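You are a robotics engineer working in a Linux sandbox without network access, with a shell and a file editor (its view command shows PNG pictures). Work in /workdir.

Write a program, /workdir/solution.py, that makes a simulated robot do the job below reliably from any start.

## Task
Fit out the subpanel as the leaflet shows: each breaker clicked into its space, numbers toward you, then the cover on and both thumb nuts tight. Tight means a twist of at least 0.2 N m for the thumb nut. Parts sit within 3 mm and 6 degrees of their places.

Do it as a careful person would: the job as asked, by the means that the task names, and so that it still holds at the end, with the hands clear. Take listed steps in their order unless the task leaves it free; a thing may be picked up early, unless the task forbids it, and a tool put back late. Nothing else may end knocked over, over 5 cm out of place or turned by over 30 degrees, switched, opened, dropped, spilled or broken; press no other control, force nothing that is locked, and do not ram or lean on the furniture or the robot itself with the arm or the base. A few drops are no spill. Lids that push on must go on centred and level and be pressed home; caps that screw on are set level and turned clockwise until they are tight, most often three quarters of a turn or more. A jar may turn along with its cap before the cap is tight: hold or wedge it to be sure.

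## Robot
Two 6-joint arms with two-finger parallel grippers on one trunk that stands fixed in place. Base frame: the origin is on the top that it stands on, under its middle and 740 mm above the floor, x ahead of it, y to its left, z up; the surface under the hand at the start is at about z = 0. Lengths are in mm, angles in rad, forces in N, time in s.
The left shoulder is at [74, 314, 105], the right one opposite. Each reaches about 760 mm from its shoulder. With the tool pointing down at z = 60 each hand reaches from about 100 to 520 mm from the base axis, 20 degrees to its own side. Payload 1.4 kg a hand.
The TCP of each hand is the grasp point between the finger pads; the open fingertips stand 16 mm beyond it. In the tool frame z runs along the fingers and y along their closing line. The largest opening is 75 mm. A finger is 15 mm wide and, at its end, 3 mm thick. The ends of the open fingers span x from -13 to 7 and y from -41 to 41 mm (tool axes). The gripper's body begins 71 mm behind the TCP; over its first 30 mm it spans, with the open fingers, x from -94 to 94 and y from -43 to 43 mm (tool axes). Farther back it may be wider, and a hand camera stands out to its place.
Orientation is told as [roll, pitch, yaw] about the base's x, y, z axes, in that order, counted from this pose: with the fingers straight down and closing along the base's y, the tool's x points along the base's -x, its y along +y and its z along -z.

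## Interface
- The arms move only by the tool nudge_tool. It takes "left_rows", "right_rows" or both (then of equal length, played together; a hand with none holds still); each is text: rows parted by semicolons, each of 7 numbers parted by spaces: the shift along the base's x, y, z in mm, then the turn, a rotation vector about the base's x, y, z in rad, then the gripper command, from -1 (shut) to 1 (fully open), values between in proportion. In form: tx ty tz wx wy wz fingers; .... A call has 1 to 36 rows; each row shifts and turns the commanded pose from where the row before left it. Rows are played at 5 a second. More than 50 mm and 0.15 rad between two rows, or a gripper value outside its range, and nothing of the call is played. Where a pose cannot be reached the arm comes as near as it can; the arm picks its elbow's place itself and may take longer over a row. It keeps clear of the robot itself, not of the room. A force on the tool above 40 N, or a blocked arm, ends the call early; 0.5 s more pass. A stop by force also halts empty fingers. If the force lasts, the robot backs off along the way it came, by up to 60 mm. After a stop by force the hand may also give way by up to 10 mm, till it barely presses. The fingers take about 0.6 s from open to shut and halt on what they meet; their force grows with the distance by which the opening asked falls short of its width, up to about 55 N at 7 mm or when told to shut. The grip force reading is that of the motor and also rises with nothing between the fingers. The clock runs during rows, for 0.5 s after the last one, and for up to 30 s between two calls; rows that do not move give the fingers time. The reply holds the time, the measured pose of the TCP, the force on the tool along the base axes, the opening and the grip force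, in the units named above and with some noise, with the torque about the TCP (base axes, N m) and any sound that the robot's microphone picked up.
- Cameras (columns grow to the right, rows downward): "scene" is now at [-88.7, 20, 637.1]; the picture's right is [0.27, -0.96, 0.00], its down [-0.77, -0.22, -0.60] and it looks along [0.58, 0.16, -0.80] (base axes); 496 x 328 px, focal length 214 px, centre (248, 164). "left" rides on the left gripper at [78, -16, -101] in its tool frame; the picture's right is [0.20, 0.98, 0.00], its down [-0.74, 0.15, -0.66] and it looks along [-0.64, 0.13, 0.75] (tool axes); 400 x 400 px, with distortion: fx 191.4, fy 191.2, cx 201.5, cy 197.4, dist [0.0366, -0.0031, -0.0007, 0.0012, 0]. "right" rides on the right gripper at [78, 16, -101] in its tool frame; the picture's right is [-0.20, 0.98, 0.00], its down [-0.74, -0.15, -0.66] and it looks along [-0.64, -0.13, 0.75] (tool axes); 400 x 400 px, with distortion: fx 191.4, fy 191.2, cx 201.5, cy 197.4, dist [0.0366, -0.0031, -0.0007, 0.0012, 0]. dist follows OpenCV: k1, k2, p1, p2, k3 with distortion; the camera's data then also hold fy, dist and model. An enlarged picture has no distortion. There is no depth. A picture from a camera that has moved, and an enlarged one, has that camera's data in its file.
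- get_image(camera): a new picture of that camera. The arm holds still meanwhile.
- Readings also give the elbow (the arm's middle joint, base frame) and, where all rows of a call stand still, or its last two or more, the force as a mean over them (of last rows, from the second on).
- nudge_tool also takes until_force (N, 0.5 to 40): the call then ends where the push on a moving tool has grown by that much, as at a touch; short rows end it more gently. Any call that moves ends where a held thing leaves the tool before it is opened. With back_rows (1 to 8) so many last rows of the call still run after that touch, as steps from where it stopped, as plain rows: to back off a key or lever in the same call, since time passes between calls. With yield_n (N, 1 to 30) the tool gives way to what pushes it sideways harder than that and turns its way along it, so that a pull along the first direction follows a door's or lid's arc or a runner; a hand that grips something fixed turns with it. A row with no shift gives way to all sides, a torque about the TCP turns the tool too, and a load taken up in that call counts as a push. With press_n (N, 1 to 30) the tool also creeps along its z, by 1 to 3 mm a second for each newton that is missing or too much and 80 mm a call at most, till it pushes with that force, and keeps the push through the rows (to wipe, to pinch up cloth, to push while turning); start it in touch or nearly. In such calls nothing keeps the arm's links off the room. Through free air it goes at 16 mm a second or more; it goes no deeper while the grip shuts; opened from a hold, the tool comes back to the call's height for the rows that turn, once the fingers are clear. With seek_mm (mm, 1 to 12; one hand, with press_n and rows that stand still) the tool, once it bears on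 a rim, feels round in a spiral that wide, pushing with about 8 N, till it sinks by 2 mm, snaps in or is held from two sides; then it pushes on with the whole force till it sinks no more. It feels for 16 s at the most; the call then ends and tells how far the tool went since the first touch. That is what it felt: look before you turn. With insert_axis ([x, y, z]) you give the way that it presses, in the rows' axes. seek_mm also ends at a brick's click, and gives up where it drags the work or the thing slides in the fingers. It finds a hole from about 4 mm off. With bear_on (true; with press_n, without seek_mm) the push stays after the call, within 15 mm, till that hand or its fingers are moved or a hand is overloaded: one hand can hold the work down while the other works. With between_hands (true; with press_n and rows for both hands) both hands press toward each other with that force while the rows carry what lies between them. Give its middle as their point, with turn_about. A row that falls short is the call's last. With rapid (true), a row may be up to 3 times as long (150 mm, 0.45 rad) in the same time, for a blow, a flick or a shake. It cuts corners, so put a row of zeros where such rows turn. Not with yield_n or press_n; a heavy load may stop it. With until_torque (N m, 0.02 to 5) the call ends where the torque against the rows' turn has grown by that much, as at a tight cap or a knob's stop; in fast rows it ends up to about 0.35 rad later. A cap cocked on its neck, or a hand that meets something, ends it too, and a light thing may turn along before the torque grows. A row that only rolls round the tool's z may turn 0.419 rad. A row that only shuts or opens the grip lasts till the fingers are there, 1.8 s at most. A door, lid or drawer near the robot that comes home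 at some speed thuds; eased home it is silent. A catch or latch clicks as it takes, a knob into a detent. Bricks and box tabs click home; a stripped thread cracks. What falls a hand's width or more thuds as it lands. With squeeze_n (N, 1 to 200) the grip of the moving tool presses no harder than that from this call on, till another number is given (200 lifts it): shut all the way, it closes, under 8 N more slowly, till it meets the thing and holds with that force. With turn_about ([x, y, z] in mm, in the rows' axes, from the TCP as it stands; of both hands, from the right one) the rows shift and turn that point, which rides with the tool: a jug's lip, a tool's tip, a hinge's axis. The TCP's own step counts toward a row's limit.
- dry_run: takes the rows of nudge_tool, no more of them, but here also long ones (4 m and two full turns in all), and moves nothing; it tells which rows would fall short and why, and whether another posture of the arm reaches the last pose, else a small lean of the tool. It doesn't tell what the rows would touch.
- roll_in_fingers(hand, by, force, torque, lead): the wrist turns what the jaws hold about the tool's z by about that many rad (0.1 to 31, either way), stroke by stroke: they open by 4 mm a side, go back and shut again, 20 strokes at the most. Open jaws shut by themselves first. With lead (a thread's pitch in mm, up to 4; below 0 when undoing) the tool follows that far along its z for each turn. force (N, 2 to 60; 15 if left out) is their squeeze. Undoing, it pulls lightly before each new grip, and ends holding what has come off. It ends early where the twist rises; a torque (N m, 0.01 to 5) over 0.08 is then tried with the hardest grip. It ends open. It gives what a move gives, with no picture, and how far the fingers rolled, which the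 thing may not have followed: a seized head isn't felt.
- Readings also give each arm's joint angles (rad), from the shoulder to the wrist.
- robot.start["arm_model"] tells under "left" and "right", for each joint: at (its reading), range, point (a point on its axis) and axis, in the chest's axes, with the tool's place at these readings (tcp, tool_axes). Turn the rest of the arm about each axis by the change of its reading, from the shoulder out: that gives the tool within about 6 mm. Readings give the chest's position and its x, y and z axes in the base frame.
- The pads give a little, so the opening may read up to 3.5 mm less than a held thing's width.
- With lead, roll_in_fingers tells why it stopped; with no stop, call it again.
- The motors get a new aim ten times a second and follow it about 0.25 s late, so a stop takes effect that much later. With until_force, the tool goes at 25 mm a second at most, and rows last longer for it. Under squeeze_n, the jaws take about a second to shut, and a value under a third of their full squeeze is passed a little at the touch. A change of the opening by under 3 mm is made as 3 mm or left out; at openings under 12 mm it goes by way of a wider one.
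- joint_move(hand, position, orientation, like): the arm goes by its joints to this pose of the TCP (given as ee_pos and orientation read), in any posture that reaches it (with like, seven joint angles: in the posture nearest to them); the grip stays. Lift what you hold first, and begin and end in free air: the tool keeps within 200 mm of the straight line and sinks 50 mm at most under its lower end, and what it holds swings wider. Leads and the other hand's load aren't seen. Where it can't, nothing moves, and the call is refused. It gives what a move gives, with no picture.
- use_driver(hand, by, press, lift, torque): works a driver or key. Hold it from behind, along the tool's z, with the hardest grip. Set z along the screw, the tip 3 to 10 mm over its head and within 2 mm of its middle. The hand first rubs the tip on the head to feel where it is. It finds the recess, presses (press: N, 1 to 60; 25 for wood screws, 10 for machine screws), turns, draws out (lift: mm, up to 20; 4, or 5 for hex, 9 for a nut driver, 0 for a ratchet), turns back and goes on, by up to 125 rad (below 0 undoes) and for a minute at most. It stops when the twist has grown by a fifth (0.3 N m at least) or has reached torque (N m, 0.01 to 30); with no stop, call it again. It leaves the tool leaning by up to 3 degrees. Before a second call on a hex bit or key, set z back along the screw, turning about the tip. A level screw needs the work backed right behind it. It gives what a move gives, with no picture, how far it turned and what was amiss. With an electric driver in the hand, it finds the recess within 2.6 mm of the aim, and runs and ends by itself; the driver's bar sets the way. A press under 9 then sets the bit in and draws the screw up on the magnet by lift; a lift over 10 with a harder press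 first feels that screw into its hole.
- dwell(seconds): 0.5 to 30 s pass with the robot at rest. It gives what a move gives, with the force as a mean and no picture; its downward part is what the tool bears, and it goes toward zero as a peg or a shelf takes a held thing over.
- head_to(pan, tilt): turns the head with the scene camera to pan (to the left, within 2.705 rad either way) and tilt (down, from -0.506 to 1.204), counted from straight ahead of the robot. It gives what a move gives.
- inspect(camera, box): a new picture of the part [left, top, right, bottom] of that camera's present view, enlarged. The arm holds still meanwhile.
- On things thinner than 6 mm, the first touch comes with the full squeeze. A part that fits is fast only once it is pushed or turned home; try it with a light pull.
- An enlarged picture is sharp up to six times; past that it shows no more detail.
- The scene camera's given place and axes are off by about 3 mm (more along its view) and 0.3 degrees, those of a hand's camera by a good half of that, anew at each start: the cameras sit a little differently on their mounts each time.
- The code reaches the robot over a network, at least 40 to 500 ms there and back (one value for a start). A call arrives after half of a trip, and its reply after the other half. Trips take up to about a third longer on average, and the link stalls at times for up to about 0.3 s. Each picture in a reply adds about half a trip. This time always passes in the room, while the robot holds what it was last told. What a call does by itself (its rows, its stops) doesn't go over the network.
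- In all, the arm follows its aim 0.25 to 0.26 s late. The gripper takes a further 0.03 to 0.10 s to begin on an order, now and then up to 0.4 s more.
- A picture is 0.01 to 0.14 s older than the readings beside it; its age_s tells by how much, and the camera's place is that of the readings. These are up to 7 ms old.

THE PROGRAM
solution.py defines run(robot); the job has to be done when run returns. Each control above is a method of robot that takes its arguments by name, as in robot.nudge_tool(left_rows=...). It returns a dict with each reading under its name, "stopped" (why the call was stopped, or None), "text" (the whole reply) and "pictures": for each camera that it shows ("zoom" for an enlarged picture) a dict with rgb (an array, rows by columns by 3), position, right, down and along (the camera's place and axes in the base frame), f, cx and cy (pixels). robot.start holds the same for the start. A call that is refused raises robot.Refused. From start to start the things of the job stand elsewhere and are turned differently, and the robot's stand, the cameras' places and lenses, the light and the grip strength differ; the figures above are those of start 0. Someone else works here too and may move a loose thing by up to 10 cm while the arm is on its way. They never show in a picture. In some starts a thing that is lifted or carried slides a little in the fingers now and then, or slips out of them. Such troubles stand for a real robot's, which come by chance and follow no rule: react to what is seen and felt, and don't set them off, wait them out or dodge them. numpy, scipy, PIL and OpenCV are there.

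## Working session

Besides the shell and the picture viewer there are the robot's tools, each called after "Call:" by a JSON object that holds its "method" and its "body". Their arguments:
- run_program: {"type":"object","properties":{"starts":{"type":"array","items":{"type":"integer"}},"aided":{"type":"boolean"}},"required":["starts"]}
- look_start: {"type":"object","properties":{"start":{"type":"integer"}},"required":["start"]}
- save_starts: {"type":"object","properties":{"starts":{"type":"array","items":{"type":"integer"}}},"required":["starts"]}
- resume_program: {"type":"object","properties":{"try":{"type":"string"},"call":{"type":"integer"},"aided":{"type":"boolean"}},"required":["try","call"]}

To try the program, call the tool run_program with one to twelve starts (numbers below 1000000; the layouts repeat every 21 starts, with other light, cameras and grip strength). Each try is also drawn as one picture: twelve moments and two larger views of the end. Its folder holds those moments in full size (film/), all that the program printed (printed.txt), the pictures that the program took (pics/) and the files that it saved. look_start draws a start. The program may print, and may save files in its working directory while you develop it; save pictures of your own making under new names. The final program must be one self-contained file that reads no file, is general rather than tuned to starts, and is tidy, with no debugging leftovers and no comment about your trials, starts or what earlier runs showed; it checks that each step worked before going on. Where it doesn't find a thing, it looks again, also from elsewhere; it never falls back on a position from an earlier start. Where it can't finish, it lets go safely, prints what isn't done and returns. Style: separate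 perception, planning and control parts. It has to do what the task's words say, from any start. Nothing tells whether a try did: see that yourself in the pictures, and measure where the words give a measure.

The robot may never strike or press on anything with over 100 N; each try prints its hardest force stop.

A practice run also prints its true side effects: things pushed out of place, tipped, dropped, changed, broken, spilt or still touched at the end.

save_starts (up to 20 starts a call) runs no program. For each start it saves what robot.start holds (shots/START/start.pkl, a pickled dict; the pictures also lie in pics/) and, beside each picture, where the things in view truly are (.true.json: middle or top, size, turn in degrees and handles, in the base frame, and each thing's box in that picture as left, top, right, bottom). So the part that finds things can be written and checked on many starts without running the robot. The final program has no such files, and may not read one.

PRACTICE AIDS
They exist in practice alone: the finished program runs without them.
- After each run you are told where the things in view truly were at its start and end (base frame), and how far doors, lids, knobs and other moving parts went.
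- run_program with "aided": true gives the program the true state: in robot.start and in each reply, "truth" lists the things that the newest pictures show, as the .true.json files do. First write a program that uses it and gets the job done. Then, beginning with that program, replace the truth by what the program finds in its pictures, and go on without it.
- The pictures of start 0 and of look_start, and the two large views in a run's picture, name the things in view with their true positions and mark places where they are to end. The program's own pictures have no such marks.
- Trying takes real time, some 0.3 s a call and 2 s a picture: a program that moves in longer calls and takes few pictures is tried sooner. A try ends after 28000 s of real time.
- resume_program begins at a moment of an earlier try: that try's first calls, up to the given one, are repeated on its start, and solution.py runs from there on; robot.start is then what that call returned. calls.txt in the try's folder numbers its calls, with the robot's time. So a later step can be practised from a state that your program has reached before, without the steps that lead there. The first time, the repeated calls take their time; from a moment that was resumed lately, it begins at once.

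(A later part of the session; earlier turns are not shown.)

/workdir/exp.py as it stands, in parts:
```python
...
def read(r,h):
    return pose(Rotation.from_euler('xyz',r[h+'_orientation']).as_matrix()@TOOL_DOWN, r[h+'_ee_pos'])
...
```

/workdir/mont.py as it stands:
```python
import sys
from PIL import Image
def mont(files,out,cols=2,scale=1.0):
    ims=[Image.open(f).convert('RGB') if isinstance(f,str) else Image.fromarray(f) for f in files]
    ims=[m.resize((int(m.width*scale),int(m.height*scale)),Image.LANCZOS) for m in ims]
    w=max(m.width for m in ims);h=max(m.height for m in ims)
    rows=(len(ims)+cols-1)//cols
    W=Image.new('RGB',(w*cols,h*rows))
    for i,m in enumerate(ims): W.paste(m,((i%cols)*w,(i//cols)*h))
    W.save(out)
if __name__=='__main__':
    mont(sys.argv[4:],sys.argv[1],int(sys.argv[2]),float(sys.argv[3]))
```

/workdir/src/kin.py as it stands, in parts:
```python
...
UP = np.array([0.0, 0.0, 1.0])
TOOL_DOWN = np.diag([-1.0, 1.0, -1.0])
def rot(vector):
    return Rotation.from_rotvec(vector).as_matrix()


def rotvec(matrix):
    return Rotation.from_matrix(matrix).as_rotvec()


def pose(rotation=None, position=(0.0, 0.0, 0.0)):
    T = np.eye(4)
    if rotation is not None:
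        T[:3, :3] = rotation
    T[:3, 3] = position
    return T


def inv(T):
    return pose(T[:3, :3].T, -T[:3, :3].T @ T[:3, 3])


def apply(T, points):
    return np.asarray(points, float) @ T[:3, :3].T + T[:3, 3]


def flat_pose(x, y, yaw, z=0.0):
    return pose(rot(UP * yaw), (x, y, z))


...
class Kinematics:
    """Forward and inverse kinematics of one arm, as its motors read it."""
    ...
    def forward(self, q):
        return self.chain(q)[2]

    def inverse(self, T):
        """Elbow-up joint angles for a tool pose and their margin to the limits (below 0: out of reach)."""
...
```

Call:
{"method": "run_program", "body": {"starts": [0]}}

```text
start 0: the program ran to its end; ended at 45 s after 53 calls; force stops 0; side effects: none; picture: runs/005_start0/film.png
truly, at the start (base frame, mm): kitchen subpanel middle [411.0, 128.0, 45.0], turned -140.0 degrees; panel cover middle [769.0, 305.0, 11.0], turned -136.0 degrees; green double breaker middle [140.0, -14.0, 36.0], turned -157.0 degrees; red breaker middle [570.0, 318.0, 36.0], turned -173.0 degrees; blue breaker middle [118.0, -198.0, 36.0], turned -153.0 degrees; white breaker middle [466.0, 418.0, 36.0], turned -154.0 degrees; red breaker middle [243.0, 4.0, 36.0], turned -139.0 degrees; yellow breaker middle [668.0, 547.0, 36.0], turned -106.0 degrees; blue breaker middle [568.0, 510.0, 36.0], turned -159.0 degrees; thumb nut middle [274.0, -66.0, 8.0], turned -143.0 degrees; thumb nut middle [167.0, -100.0, 8.0], turned -165.0 degrees; subpanel leaflet middle [551.0, -157.0, 133.0], turned -123.0 degrees
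truly, at the end (base frame, mm): kitchen subpanel middle [411.0, 128.0, 45.0], turned -140.0 degrees; panel cover middle [769.0, 305.0, 11.0], turned -136.0 degrees; green double breaker middle [140.0, -14.0, 36.0], turned -157.0 degrees; red breaker middle [570.0, 318.0, 36.0], turned -173.0 degrees; blue breaker middle [118.0, -198.0, 36.0], turned -153.0 degrees; white breaker middle [466.0, 418.0, 36.0], turned -154.0 degrees; red breaker middle [243.0, 4.0, 36.0], turned -139.0 degrees; yellow breaker middle [668.0, 547.0, 36.0], turned -106.0 degrees; blue breaker middle [568.0, 510.0, 36.0], turned -159.0 degrees; thumb nut middle [274.0, -66.0, 8.0], turned -143.0 degrees; thumb nut middle [167.0, -100.0, 8.0], turned -165.0 degrees; subpanel leaflet middle [551.0, -157.0, 133.0], turned -123.0 degrees
2.34 1.7 ] [ 0.49 -0.86 -0.12] F [-0.4, 0.0, 1.0] m 0.09 None 20.9
cmd [374.1   95.86 130.  ] err [2.3  2.34 1.6 ] [ 0.49 -0.86 -0.12] F [0.0, 0.3, 0.9] m 0.09 None 21.7
cmd [373.4   95.86 130.  ] err [2.9  2.24 1.6 ] [ 0.49 -0.86 -0.12] F [1.8, -0.4, 1.3] m 0.09 None 22.5
cmd [372.7   95.86 130.  ] err [3.5  2.14 1.6 ] [ 0.49 -0.86 -0.12] F [3.2, -0.8, 2.0] m 0.09 None 23.3
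cmd [372.7   96.56 130.  ] err [2.6  1.74 0.6 ] [ 0.59 -0.7  -0.06] F [3.1, -0.7, 2.3] m 0.09 None 24.2
cmd [372.7   97.26 130.  ] err [2.4  1.24 0.2 ] [ 0.6  -0.54 -0.06] F [3.7, -0.6, 1.1] m 0.09 None 25.0
cmd [372.7   97.96 130.  ] err [2.6  1.14 0.3 ] [ 0.56 -0.58 -0.01] F [2.5, -0.7, 2.2] m 0.09 None 25.8
cmd [372.7   98.66 130.  ] err [2.7  0.74 0.2 ] [ 0.6  -0.54  0.11] F [3.5, -1.7, 1.3] m 0.09 None 26.6
cmd [372.7   99.36 130.  ] err [2.8  0.24 0.2 ] [ 0.6  -0.54  0.11] F [2.1, -1.9, 1.5] m 0.09 None 27.5
cmd [372.7  100.06 130.  ] err [ 2.6   0.14 -0.4 ] [ 0.66 -0.34  0.11] F [3.7, -2.3, 1.7] m 0.09 None 28.3
cmd [372.7  100.76 130.  ] err [ 1.3  -0.06 -1.8 ] [ 0.73 -0.06  0.17] F [3.9, -2.6, 1.7] m 0.09 None 29.1
cmd [372.7  101.46 130.  ] err [ 0.7  -0.36 -2.5 ] [0.78 0.14 0.22] F [4.8, -2.5, 2.3] m 0.10 None 29.9
cmd [372.7  100.76 130.  ] err [ 0.7   0.34 -2.5 ] [0.78 0.14 0.22] F [3.3, -1.2, 1.8] m 0.09 None 30.7
cmd [372.7  100.06 130.  ] err [ 0.6   0.94 -2.5 ] [0.78 0.14 0.11] F [2.6, -1.1, 0.7] m 0.09 None 31.6
cmd [372.7   99.36 130.  ] err [ 0.5   1.54 -2.5 ] [0.78 0.14 0.11] F [3.0, -1.5, -0.4] m 0.09 None 32.4
cmd [372.7   98.66 130.  ] err [-0.2   1.54 -2.5 ] [ 0.78  0.13 -0.01] F [3.0, -1.7, 1.1] m 0.09 None 33.2
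cmd [372.7   97.96 130.  ] err [-0.2   2.14 -2.5 ] [ 0.78  0.13 -0.01] F [1.0, -0.9, 0.0] m 0.09 None 34.0
cmd [372.7   97.26 130.  ] err [-0.2   2.84 -2.5 ] [ 0.78  0.13 -0.01] F [1.6, -1.0, 1.0] m 0.09 None 34.9
cmd [372.7   96.56 130.  ] err [-0.4   3.14 -2.5 ] [ 0.78  0.13 -0.01] F [0.5, 0.1, -0.2] m 0.09 None 35.7
cmd [372.7   95.86 130.  ] err [-0.4   3.74 -2.7 ] [ 0.78  0.13 -0.06] F [1.0, -0.6, -0.8] m 0.09 None 36.5
cmd [395.68 115.14 120.  ] err [-8.18  2.96  2.3 ] [0.77 0.43 0.97] F [-6.5, 2.3, -2.6] m 0.10 None 37.5
cmd [441.64 153.71 115.  ] err [-11.54  -2.61   2.8 ] [-1.02  1.38  0.53] F [-6.4, 3.0, -3.1] m 0.19 None 38.9
cmd [411. 128. 150.] err [ 11.6   4.3 -14.8] [  0.21   3.32 -18.49] F [5.5, -2.0, 0.7] m -0.36 None 41.7
cmd [436.71  97.36 130.  ] err [ -0.11  10.94 -10.  ] [  4.84  -4.04 -13.48] F [-5.1, 1.1, -2.4] m 0.70 None 44.9
```

```bash
cd /workdir; cut -c1-130 runs/005_start0/printed.txt | head -22; ls runs/005_start0 runs/005_start0/pics/*.png | tr '\n' ' '; python3 mont.py pics/m2.png 3 1.25 $(ls runs/005_start0/pics/*_left.png | sed -n '2,7p')
```

```text
cmd [250. 450. 190.] err [-2.3  5.  -6.8] [ 0.67  1.6  -0.61] F [-1.2, -0.7, -2.5] m 0.17 None 1.4
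cmd [372.7   95.86 190.  ] err [-7.1   3.54 -2.4 ] [ 0.22  0.74 -2.3 ] F [-3.0, 2.3, -3.7] m 0.30 None 4.6
cmd [433.98 147.28 160.  ] err [-8.68  3.82 -1.1 ] [0.6  0.82 1.59] F [-4.1, 2.1, -2.8] m 0.39 None 6.0
cmd [372.7   95.86 130.  ] err [4.5  5.04 0.8 ] [ 0.76 -1.98 -0.42] F [-5.9, 3.2, -3.2] m 0.09 None 7.6
cmd [372.7   95.86 130.  ] err [0.1  4.44 2.  ] [ 0.54 -0.82 -0.12] F [-3.6, 2.3, -1.8] m 0.09 None 8.6
cmd [372.7   95.86 130.  ] err [0.1  4.34 2.  ] [ 0.54 -0.82 -0.12] F [-3.6, 2.9, -2.4] m 0.09 None 9.4
cmd [372.7   95.86 130.  ] err [0.2  4.34 2.  ] [ 0.49 -0.86 -0.12] F [-4.2, 2.0, -0.8] m 0.09 None 10.2
cmd [373.4   95.86 130.  ] err [-0.5   4.24  2.  ] [ 0.49 -0.86 -0.12] F [-4.8, 2.7, -2.6] m 0.09 None 11.0
cmd [374.1   95.86 130.  ] err [-1.1   4.14  2.  ] [ 0.49 -0.86 -0.12] F [-5.0, 2.6, -2.8] m 0.09 None 11.9
cmd [374.8   95.86 130.  ] err [-1.5   4.04  1.6 ] [ 0.5  -0.78 -0.12] F [-5.0, 4.3, -3.2] m 0.09 None 12.7
cmd [375.5   95.86 130.  ] err [-2.2   3.94  1.8 ] [ 0.5  -0.78 -0.12] F [-5.7, 2.3, -3.8] m 0.08 None 13.5
cmd [376.2   95.86 130.  ] err [-1.7   3.64  1.3 ] [ 0.5  -0.78 -0.12] F [-5.7, 4.0, -4.2] m 0.08 None 14.3
cmd [376.9   95.86 130.  ] err [-2.3   3.54  1.3 ] [ 0.5  -0.78 -0.12] F [-5.5, 2.8, -2.8] m 0.08 None 15.1
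cmd [377.6   95.86 130.  ] err [-1.7   2.84  2.1 ] [ 0.49 -0.86 -0.12] F [-5.8, 2.8, -2.6] m 0.08 None 16.0
cmd [378.3   95.86 130.  ] err [-1.3   2.84  1.6 ] [ 0.49 -0.94 -0.01] F [-5.2, 3.1, -2.8] m 0.08 None 16.8
cmd [377.6   95.86 130.  ] err [-0.9   2.44  1.7 ] [ 0.49 -0.86 -0.12] F [-4.3, 2.7, -2.5] m 0.08 None 17.6
cmd [376.9   95.86 130.  ] err [-0.1   2.54  1.7 ] [ 0.49 -0.86 -0.12] F [-2.1, 1.4, -1.3] m 0.08 None 18.4
cmd [376.2   95.86 130.  ] err [0.4  2.34 1.7 ] [ 0.49 -0.86 -0.12] F [-2.1, 1.5, -0.7] m 0.08 None 19.2
cmd [375.5   95.86 130.  ] err [0.9  2.24 1.7 ] [ 0.49 -0.86 -0.12] F [-0.8, 1.0, -0.9] m 0.08 None 20.1
cmd [374.8   95.86 130.  ] err [1.6  2.34 1.7 ] [ 0.49 -0.86 -0.12] F [-0.4, 0.0, 1.0] m 0.09 None 20.9
cmd [374.1   95.86 130.  ] err [2.3  2.34 1.6 ] [ 0.49 -0.86 -0.12] F [0.0, 0.3, 0.9] m 0.09 None 21.7
cmd [373.4   95.86 130.  ] err [2.9  2.24 1.6 ] [ 0.49 -0.86 -0.12] F [1.8, -0.4, 1.3] m 0.09 None 22.5
runs/005_start0/pics/000_left.png runs/005_start0/pics/000_right.png runs/005_start0/pics/000_scene.png runs/005_start0/pics/003_left.png runs/005_start0/pics/006_left.png runs/005_start0/pics/008_left.png runs/005_start0/pics/050_left.png runs/005_start0/pics/052_left.png runs/005_start0/pics/053_zoom.png runs/005_start0/pics/056_left.png runs/005_start0/pics/057_zoom.png runs/005_start0/pics/060_left.png runs/005_start0/pics/061_zoom.png  runs/005_start0: calls.txt film film.png log.pkl pics printed.txt solution.py 
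```

View /workdir/pics/m2.png

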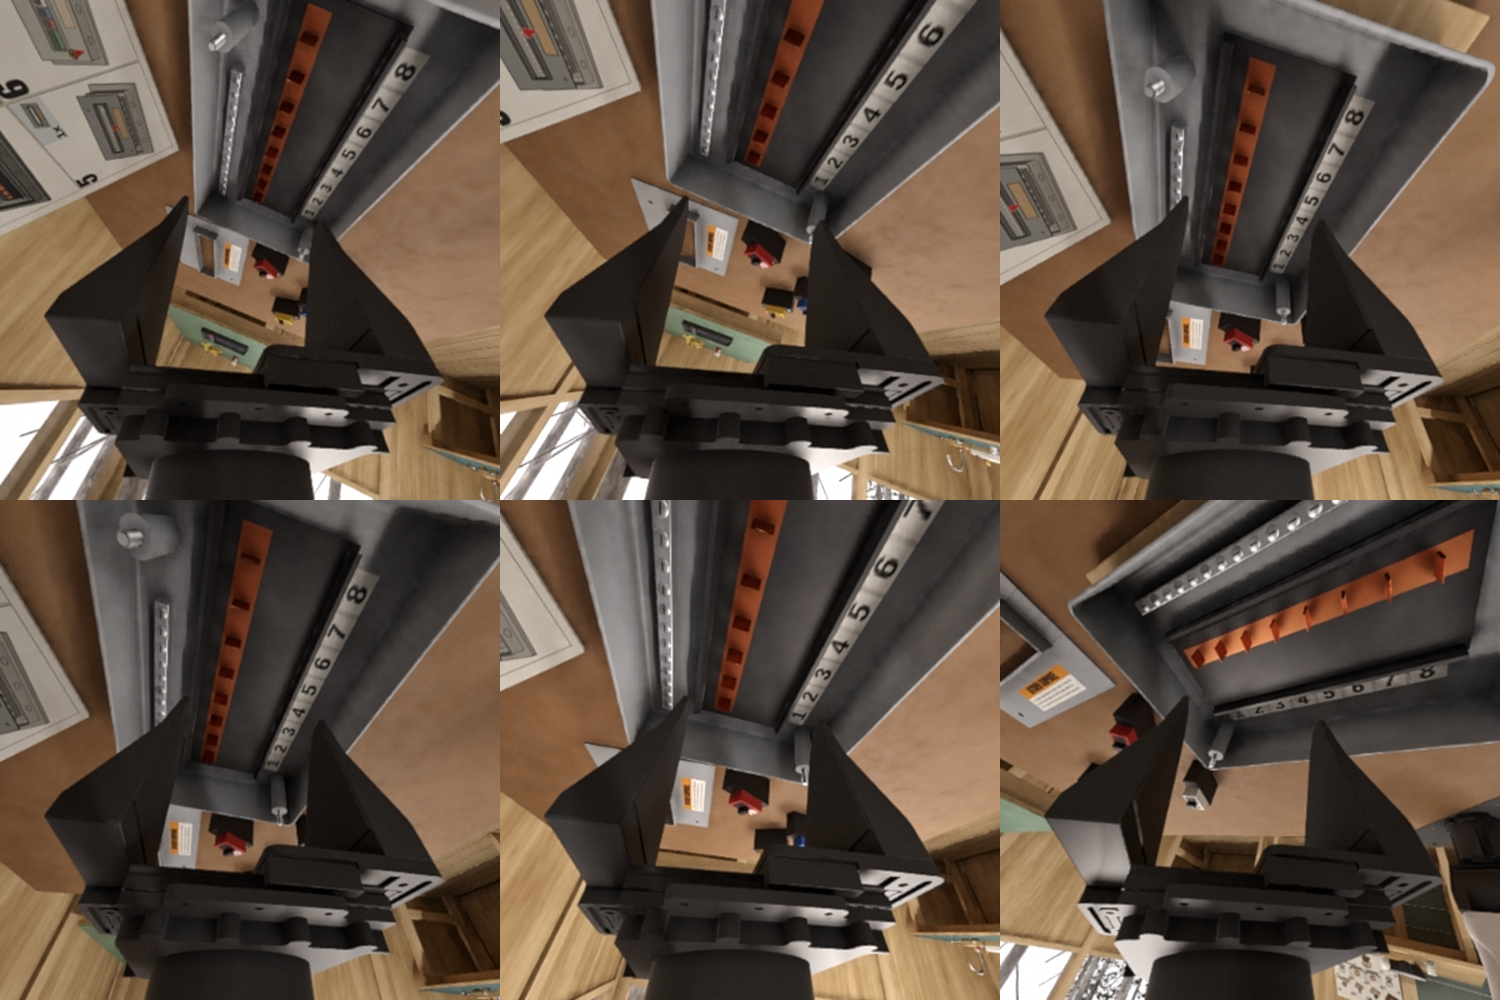

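```bash
cd /workdir
cat > src/cam.py <<'EOF'
import cv2


class View:
    """A picture with the camera that took it."""

    def __init__(self, picture):
        self.rgb = picture["rgb"]
        axes = np.array([picture["right"], picture["down"], picture["along"]], float).T
        self.T = pose(Rotation.from_matrix(axes).as_matrix(), picture["position"])
        self.f = np.array([picture["f"], picture.get("fy", picture["f"])], float)
        self.centre = np.array([picture["cx"], picture["cy"]], float) - 0.5
        self.dist = np.array(picture.get("dist", np.zeros(5)), float)
        self.size = np.array(self.rgb.shape[1::-1])

    def pixels(self, local):
        """Pixels of points given in the camera's own frame."""
        n = local[..., :2] / np.maximum(local[..., 2:], 1e-3)
        if self.dist.any():
            k1, k2, p1, p2, _ = self.dist
            x, y = n[..., 0], n[..., 1]
            r2 = np.minimum(x * x + y * y, 4.0)
            gain = 1 + k1 * r2 + k2 * r2 * r2
            n = np.stack([x * gain + 2 * p1 * x * y + p2 * (r2 + 2 * x * x),
                          y * gain + 2 * p2 * x * y + p1 * (r2 + 2 * y * y)], -1)
        return n * self.f + self.centre

    def project(self, points):
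        return self.pixels(apply(inv(self.T), points))

    def rays(self, pixels):
        n = (np.asarray(pixels, float).reshape(-1, 2) - self.centre) / self.f
        if self.dist.any():
            n = cv2.undistortPoints(n[:, None], np.eye(3), self.dist)[:, 0]
        return np.c_[n, np.ones(len(n))] @ self.T[:3, :3].T

    def ground(self, pixels, z):
        """Where the pixels' rays meet the level plane at height z."""
        rays = self.rays(pixels)
        return self.T[:3, 3] + rays * ((z - self.T[2, 3]) / rays[:, 2:])
EOF
cat > dev.py <<'EOF'
import json, glob, pickle, os, sys
from PIL import Image
def load_src(*names):
    for n in names: exec(compile(open(f'/workdir/src/{n}.py').read(),f'src/{n}.py','exec'),globals())
load_src('kin','cam')
np.set_printoptions(precision=2,suppress=True,linewidth=170)
from mont import mont
def lv(path):
    d=json.load(open(path.replace('.png','.json'))); d['rgb']=np.array(Image.open(path).convert('RGB')); return View(d)
def truth(s):
    out={}
    for t in json.load(open(f'/workdir/shots/{s%21}/pics/000_scene.true.json'))['things']:
        out.setdefault(t['name'],[]).append(flat_pose(t['centre'][0],t['centre'][1],np.radians(t['yaw'])))
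    return out
def ortho(v,T,z,xr,yr,k=3,grid=20):
    xs=np.arange(xr[0],xr[1],1/k); ys=np.arange(yr[1],yr[0],-1/k)
    X,Y=np.meshgrid(xs,ys); P=apply(T,np.stack([X,Y,np.full_like(X,z)],-1))
    uv=v.project(P).astype(np.float32)
    im=cv2.remap(v.rgb,uv[...,0],uv[...,1],cv2.INTER_CUBIC)
    if grid:
        for x in range(int(np.ceil(xr[0]/grid))*grid,xr[1],grid):
            c=int((x-xr[0])*k); cv2.line(im,(c,0),(c,8),(0,255,0)); cv2.putText(im,str(x),(c-8,18),0,0.33,(0,255,0))
        for y in range(int(np.ceil(yr[0]/grid))*grid,yr[1],grid):
            c=int((yr[1]-y)*k); cv2.line(im,(0,c),(8,c),(0,255,0)); cv2.putText(im,str(y),(10,c+3),0,0.33,(0,255,0))
    return im
EOF
python3 mont.py pics/m2.png 2 1.6 runs/004_start{14,17,10}/pics/006_zoom.png runs/005_start0/pics/057_zoom.png
```

```text
(no output)
```

View /workdir/pics/m2.png

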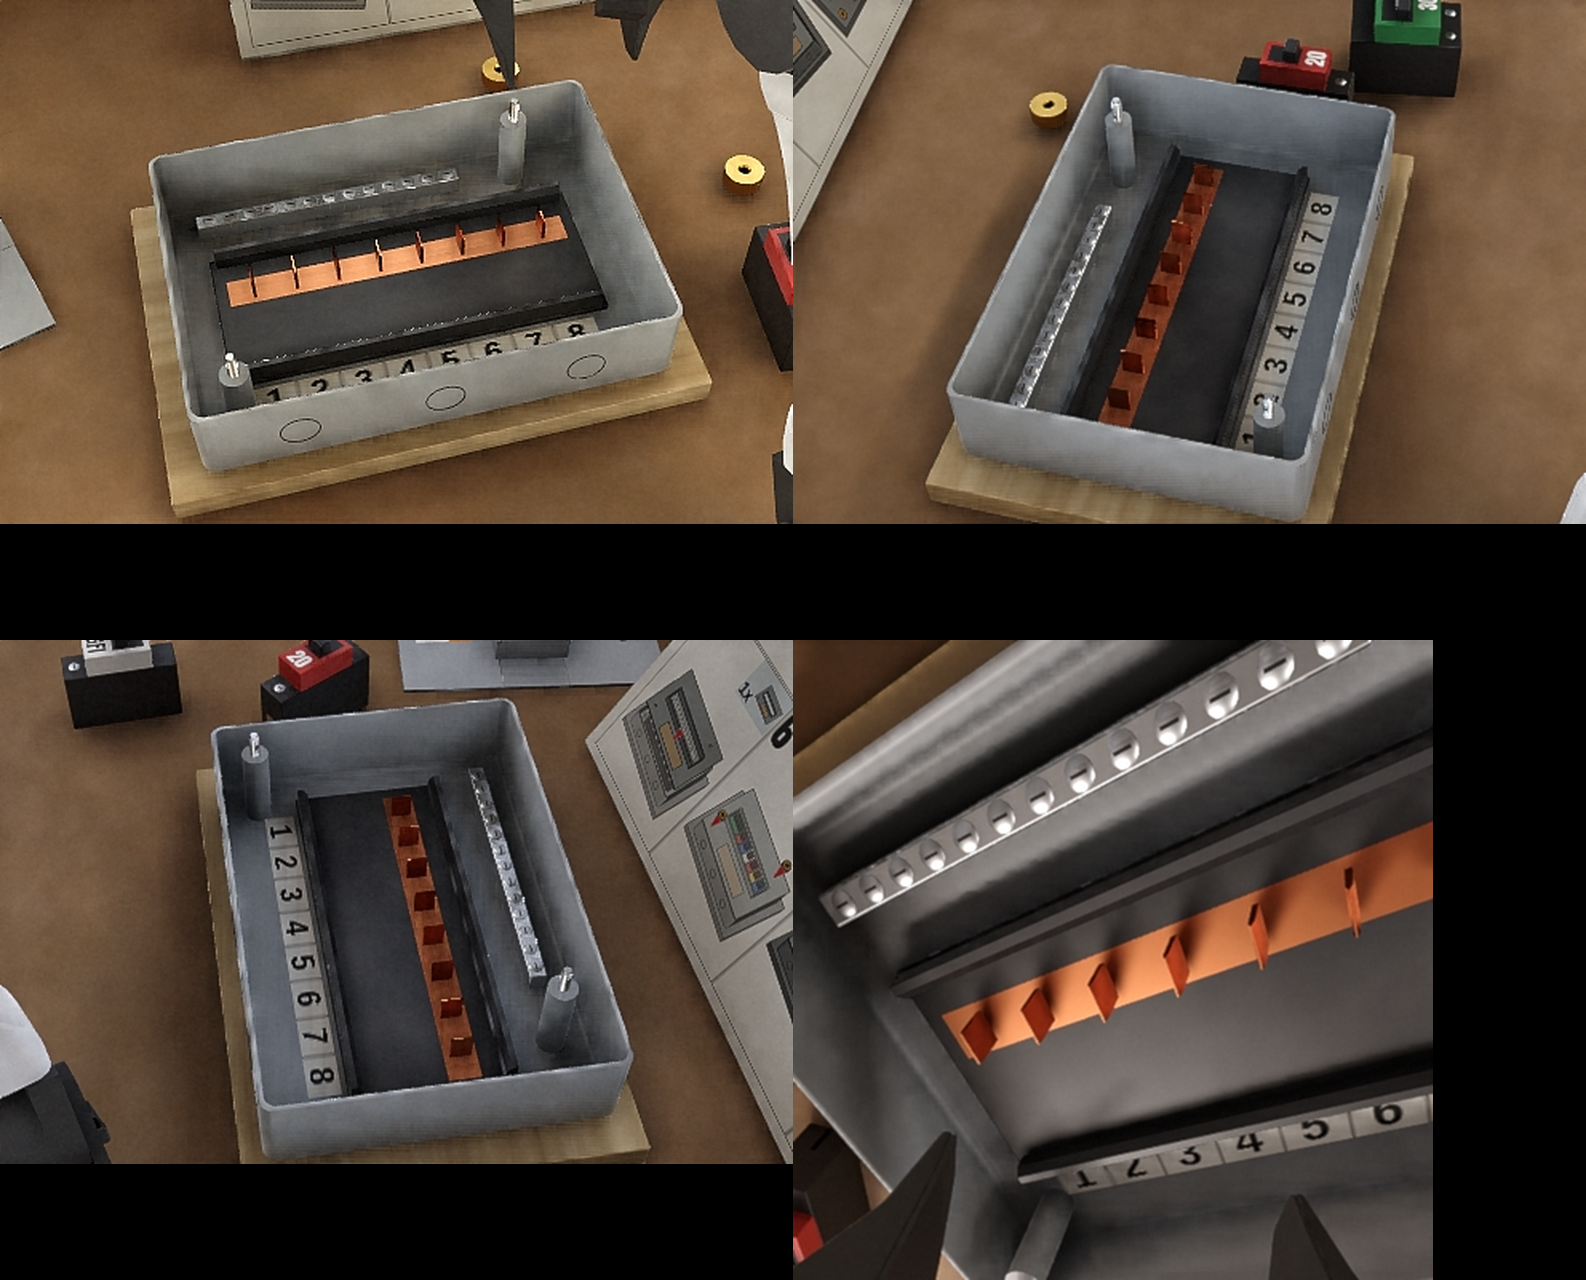

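```bash
cd /workdir; cat > ba.py <<'EOF'
from dev import *
from scipy.optimize import least_squares
def ba(views, fixed={}):
    names=sorted({n for v in views for n in v[4]})
    def res(x):
        r=[]; P=dict(zip(names,x[6*len(views):].reshape(-1,3)))
        for i,(v,T,off,k,pts) in enumerate(views):
            d=x[6*i:6*i+6]; Ti=T@pose(rot(d[3:]*0.01),d[:3])
            r+=list(d/[4,4,3,.4,.4,.5])
            for n,uv in pts.items():
                r+=list((v.project(apply(Ti,P[n]))-((np.array(uv)-off+.5)/k-.5))/0.8)
        for n,p in P.items():
            r+=list(p/1000)
            if n in fixed: r+=[(a-b)/0.2 for a,b in zip(p,fixed[n]) if b is not None]
        return np.array(r)
    s=least_squares(res,np.zeros(6*len(views)+3*len(names)),loss='soft_l1')
    print('cost',s.cost); 
    for n,p in zip(names,s.x[6*len(views):].reshape(-1,3)): print(n,p,sum(n in v[4] for v in views))
    return s
if __name__=='__main__':
  P=lambda s: truth(s)['kitchen subpanel'][0]
  V=[(lv('runs/004_start14/pics/006_zoom.png'),P(14),(0,0),1.6,{'b--':(172,498),'b--0':(177,517),'b+-':(711,376),'b+-0':(708,393),'b-+':(131,210),'s-':(230,355),'p-':(233,372),'s+':(514,100),'p+':(512,117),'c-+':(227,283),'c--':(231,306),'c++':(560,215),'c+-':(568,235),'r-+':(149,158),'r++':(579,79),'r+-':(685,312),'r--':(189,419),'n-':(196,223),'n+':(458,174),'rail--':(219,372),'rail+-':(607,292),'rail-+':(214,253),'rail++':(558,186)}),
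  (lv('runs/004_start17/pics/006_zoom.png'),P(17),(793,0),1.6,{'b-+':(926,484),'b-+0':(927,499),'b+-':(1414,155),'s+':(1116,99),'p+':(1117,116),'s-':(1269,398),'p-':(1268,416),'c++':(1198,165),'c+-':(1222,170),'r++':(1104,63),'r+-':(1395,107),'r--':(1307,466),'r-+':(946,392),'N++':(1312,193),'N+-':(1338,197),'n+':(1104,207),'rail++':(1172,145),'rail+-':(1306,168)}),
  (lv('runs/004_start10/pics/006_zoom.png'),P(10),(0,640),1.6,{'s-':(253,734),'p-':(254,751),'s+':(567,968),'p+':(564,987),'c--':(384,798),'c-+':(410,795),'r--':(210,729),'r-+':(513,698),'r++':(635,1060),'r+-':(260,1110),'N--':(266,819),'N-+':(293,817),'n-':(475,769),'n+':(538,977),'b++':(650,1146),'b--':(196,770),'rail--':(299,790),'rail-+':(436,777)}),
  (lv('runs/003_start0/pics/005_zoom.png'),P(0),(744,0),1.5,{'b--':(875,263),'b++':(1391,293),'s-':(926,198),'s+':(1274,207),'c--':(1051,188),'c-+':(1068,171),'r--':(878,214),'r-+':(1104,66),'r++':(1353,238),'r+-':(1130,450),'N--':(962,262),'N-+':(980,245),'N++':(1165,405),'n-':(1107,131),'n+':(1247,234)})]
  ba(V,{'b--':(-155,-107,None),'b+-':(155,-107,None),'b-+':(-155,107,None),'b++':(155,107,None),'b--0':(-155,-107,0),'b+-0':(155,-107,0),'b-+0':(-155,107,0),'s-':(None,None,90),'s+':(None,None,90)})
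EOF
python3 ba.py
```

```text
cost 47.208692702151595
N++ [100.42 -50.74  22.09] 2
N+- [ 68.79 -72.06  55.45] 1
N-+ [-127.46  -46.97   -6.66] 2
N-- [-117.89  -65.76    2.79] 2
b++ [154.97 106.97  14.93] 2
b+- [ 154.96 -106.97   18.23] 2
b+-0 [ 155.04 -106.98    0.03] 1
b-+ [-154.98  106.96   15.65] 2
b-+0 [-155.    107.05    0.02] 1
b-- [-154.96 -107.01   17.99] 3
b--0 [-155.02 -107.01   -0.  ] 1
c++ [105.23  26.03  25.16] 2
c+- [105.45  10.15  24.14] 2
c-+ [-104.45   25.85   26.39] 3
c-- [-104.7     9.29   25.08] 3
n+ [49.81 70.58 31.44] 4
n- [-115.4    71.17   31.42] 3
p+ [86.07 70.44 73.93] 3
p- [-109.17  -71.17   74.58] 3
r++ [134.58  94.18  72.48] 4
r+- [135.19 -94.38  73.71] 4
r-+ [-133.37   93.44   73.89] 4
r-- [-134.25  -95.53   75.1 ] 4
rail++ [109.16  43.64  33.86] 2
rail+- [111.69 -43.51  32.56] 2
rail-+ [-108.37   43.3    35.08] 2
rail-- [-117.33  -42.28   31.93] 2
s+ [85.45 69.82 89.97] 4
s- [-108.36  -71.12   89.94] 4
```

```bash
cd /workdir; cat > t3.py <<'EOF'
from dev import *
from scipy.optimize import brentq
v=lv('runs/003_start0/pics/007_zoom.png'); T=truth(0)['green double breaker'][0]
def g(uv,z,off=(744,492)): return apply(inv(T),v.ground([(np.array(uv)-off+.5)/1.5-.5],z))[0]
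for z in (48,52,56):
    print('body',z,[g(p,z)[:2] for p in [(951,749),(1050,927),(1299,736),(1198,580)]], 'screws',[g(p,z)[:2] for p in [(999,772),(1049,865)]])
print('bottom',g((1297,803),0))
print('bossbot',[g(p,52)[:2] for p in [(1102,886),(1246,781)]])
for z in (62,65,68): print('boss',z,[g(p,z)[:2] for p in [(1001,688),(1090,860),(1247,753),(1145,589)]],'rec',[g(p,z)[:2] for p in [(1073,652),(1154,801),(1228,747),(1144,607)]])
print('tog',[g(p,71)[:2] for p in [(1082,636),(1160,783),(1188,765),(1107,622)]])
v=lv('runs/003_start0/pics/006_zoom.png'); T=truth(0)['panel cover'][0]
o=(0,492)
print('cover',[g(p,2,o)[:2] for p in [(165,758),(384,905),(599,756),(381,639)]],'holes',[g(p,2,o)[:2] for p in [(215,753),(529,747)]])
print('collar',[g(p,21,o)[:2] for p in [(262,706),(437,810),(497,767),(324,677)]], g((438,828),2,o))
print('label',[g(p,2,o)[:2] for p in [(294,764),(403,830),(384,843),(276,774),(247,794),(355,862)]])
EOF
python3 t3.py
cat > exp.py <<'EOF'
import pickle
np.set_printoptions(precision=2,suppress=True,linewidth=160)
def read(r,h):
    return pose(Rotation.from_euler('xyz',r[h+'_orientation']).as_matrix()@TOOL_DOWN, r[h+'_ee_pos'])
def run(robot):
    h='left'; r=robot.start
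    K=Kinematics(r['arm_model'][h],np.array(r['chest position']))
    C=read(r,h); log=[]
    def go(B,g=1):
        nonlocal C,r
        qa=K.inverse(C)[0]; qb,m=K.inverse(B)
        if m<0.02: print('skip',m); return False
        n=int(max(2,np.abs(qb-qa).max()/0.07+1)); out=[]
        for i in range(1,n+1):
            N=K.forward(qa+(qb-qa)*i/n); out.append(' '.join('%.4f'%v for v in np.r_[N[:3,3]-C[:3,3],rotvec(N[:3,:3]@C[:3,:3].T),g])); C=N
        out+=['0 0 0 0 0 0 %f'%g]*4
        for i in range(0,len(out),36): r=robot.nudge_tool(left_rows=';'.join(out[i:i+36]))
        log.append((C,{k:v for k,v in r.items() if k!='pictures'}))
        return True
    def look(P,w):
        p=robot.get_image(camera=h)['pictures'][h]; v=View(p); u=v.project(np.array(P,float))
        w=w*191/np.linalg.norm(P-v.T[:3,3]); u=np.clip(u,w,400-w)
        robot.inspect(camera=h,box=[int(u[0]-w),int(u[1]-w),int(u[0]+w),int(u[1]+w)])
    def tool(P,z,tilt,roll,back=0):
        d=np.array(P[:2])-K.base[:2]; az=np.arctan2(d[1],d[0]); e=d/np.linalg.norm(d)
        return pose(rot(UP*az)@rot([0,-tilt,0])@TOOL_DOWN@rot(UP*roll),(*(P[:2]-back*e),z))
    def head(P,w):
        d=np.array(P)-np.array([-80,0,640.])
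        robot.head_to(pan=float(np.arctan2(d[1],d[0])), tilt=float(min(1.2,np.arctan2(-d[2],np.hypot(d[0],d[1])))))
        v=View(robot.get_image(camera='scene')['pictures']['scene']); u=v.project(np.array(P,float)); w=w*v.f[0]/np.linalg.norm(P-v.T[:3,3])
        robot.inspect(camera='scene',box=[int(u[0]-w*1.5),int(u[1]-w),int(u[0]+w*1.5),int(u[1]+w)])
    W=np.array([466,418,45.]); Cv=np.array([769,305,10.]); R=np.array([243,4,45.]); N=np.array([167,-100,8.]); G=np.array([140,-14,45.])
    go(tool(np.array([300,450.]),150,0.2,0))
    for roll in (-1.2,0,1.2):
        if go(tool(W,105,0.1,roll)): look(W,85)
    go(tool(W,170,0.5,0)); head(np.array([480,400,200.]),130)
    if go(tool(Cv,120,1.0,0,100)): look(Cv,170)
    go(tool(Cv,220,1.0,0,150))
    go(tool(R,200,0.4,0))
    for roll in (-1.0,0.2,1.4):
        if go(tool(R,110,0.0,roll)): look(R,85)
    for gg in (0,-1,1):
        go(C,gg); robot.inspect(camera=h,box=[120,100,280,260])
    head(np.array([243,4,170.]),130)
    if go(tool(G,110,0.0,0.8)): look(G,85)
    if go(tool(N,100,0.1,0.0)): look(N,50)
    pickle.dump(log,open('log.pkl','wb'))
EOF
cat src/kin.py src/cam.py exp.py > solution.py
```

```text
body 48 [array([-19.54, -38.67]), array([ 29.68, -36.98]), array([29.24, 37.76]), array([-18.67,  37.01])] screws [array([ -7.71, -30.94]), array([ 17.92, -30.62])]
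body 52 [array([-18.09, -38.95]), array([ 30.8 , -37.28]), array([30.37, 36.97]), array([-17.22,  36.22])] screws [array([ -6.33, -31.28]), array([ 19.12, -30.96])]
body 56 [array([-16.64, -39.24]), array([ 31.93, -37.57]), array([31.5 , 36.19]), array([-15.78,  35.44])] screws [array([ -4.96, -31.61]), array([ 20.33, -31.3 ])]
bottom [29.2  37.23  0.  ]
bossbot [array([ 30.51, -22.38]), array([31.3 , 19.85])]
boss 62 [array([-19.92, -22.32]), array([ 26.9 , -22.99]), array([28.94, 21.88]), array([-19.71,  21.29])] rec [array([-16.93,  -2.55]), array([24.81, -3.28]), array([25.05, 18.66]), array([-15.95,  18.68])]
boss 65 [array([-18.8 , -22.62]), array([ 27.77, -23.29]), array([29.81, 21.36]), array([-18.6 ,  20.77])] rec [array([-15.82,  -2.95]), array([25.7 , -3.68]), array([25.94, 18.15]), array([-14.85,  18.17])]
boss 68 [array([-17.69, -22.93]), array([ 28.65, -23.58]), array([30.68, 20.83]), array([-17.48,  20.25])] rec [array([-14.72,  -3.35]), array([26.59, -4.08]), array([26.83, 17.64]), array([-13.76,  17.66])]
tog [array([-15.68,   0.12]), array([24.94, -1.17]), array([25.47,  6.7 ]), array([-14.96,   7.24])]
cover [array([-125.45,  -95.93]), array([142.13, -95.12]), array([143.98,  92.14]), array([-124.44,   92.17])] holes [array([-99.73, -71.16]), array([91.74, 69.05])]
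collar [array([-95.53, -27.52]), array([114.53, -25.62]), array([112.01,  28.41]), array([-89.13,  21.68])] [109.43 -27.27   2.  ]
label [array([-38.54, -44.58]), array([ 90.6 , -42.71]), array([ 90.86, -58.53]), array([-39.28, -58.9 ]), array([-36.49, -83.9 ]), array([ 90.53, -81.54])]
```

Call:
{"method": "run_program", "body": {"starts": [0]}}

```text
start 0: the program ran to its end; ended at 67 s after 43 calls; force stops 0; side effects: none; picture: runs/006_start0/film.png
truly, at the start (base frame, mm): kitchen subpanel middle [411.0, 128.0, 45.0], turned -140.0 degrees; panel cover middle [769.0, 305.0, 11.0], turned -136.0 degrees; green double breaker middle [140.0, -14.0, 36.0], turned -157.0 degrees; red breaker middle [570.0, 318.0, 36.0], turned -173.0 degrees; blue breaker middle [118.0, -198.0, 36.0], turned -153.0 degrees; white breaker middle [466.0, 418.0, 36.0], turned -154.0 degrees; red breaker middle [243.0, 4.0, 36.0], turned -139.0 degrees; yellow breaker middle [668.0, 547.0, 36.0], turned -106.0 degrees; blue breaker middle [568.0, 510.0, 36.0], turned -159.0 degrees; thumb nut middle [274.0, -66.0, 8.0], turned -143.0 degrees; thumb nut middle [167.0, -100.0, 8.0], turned -165.0 degrees; subpanel leaflet middle [551.0, -157.0, 133.0], turned -123.0 degrees
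truly, at the end (base frame, mm): kitchen subpanel middle [411.0, 128.0, 45.0], turned -140.0 degrees; panel cover middle [769.0, 305.0, 11.0], turned -136.0 degrees; green double breaker middle [140.0, -14.0, 36.0], turned -157.0 degrees; red breaker middle [570.0, 318.0, 36.0], turned -173.0 degrees; blue breaker middle [118.0, -198.0, 36.0], turned -153.0 degrees; white breaker middle [466.0, 418.0, 36.0], turned -154.0 degrees; red breaker middle [243.0, 4.0, 36.0], turned -139.0 degrees; yellow breaker middle [668.0, 547.0, 36.0], turned -106.0 degrees; blue breaker middle [568.0, 510.0, 36.0], turned -159.0 degrees; thumb nut middle [274.0, -66.0, 8.0], turned -143.0 degrees; thumb nut middle [167.0, -100.0, 8.0], turned -165.0 degrees; subpanel leaflet middle [551.0, -157.0, 133.0], turned -123.0 degrees
```

```bash
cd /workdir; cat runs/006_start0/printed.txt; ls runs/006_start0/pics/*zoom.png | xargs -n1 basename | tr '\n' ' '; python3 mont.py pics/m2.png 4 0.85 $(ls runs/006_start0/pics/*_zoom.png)
```

```text
005_zoom.png 009_zoom.png 012_zoom.png 018_zoom.png 021_zoom.png 028_zoom.png 032_zoom.png 035_zoom.png 038_zoom.png 040_zoom.png 043_zoom.png 046_zoom.png 049_zoom.png 053_zoom.png 
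```

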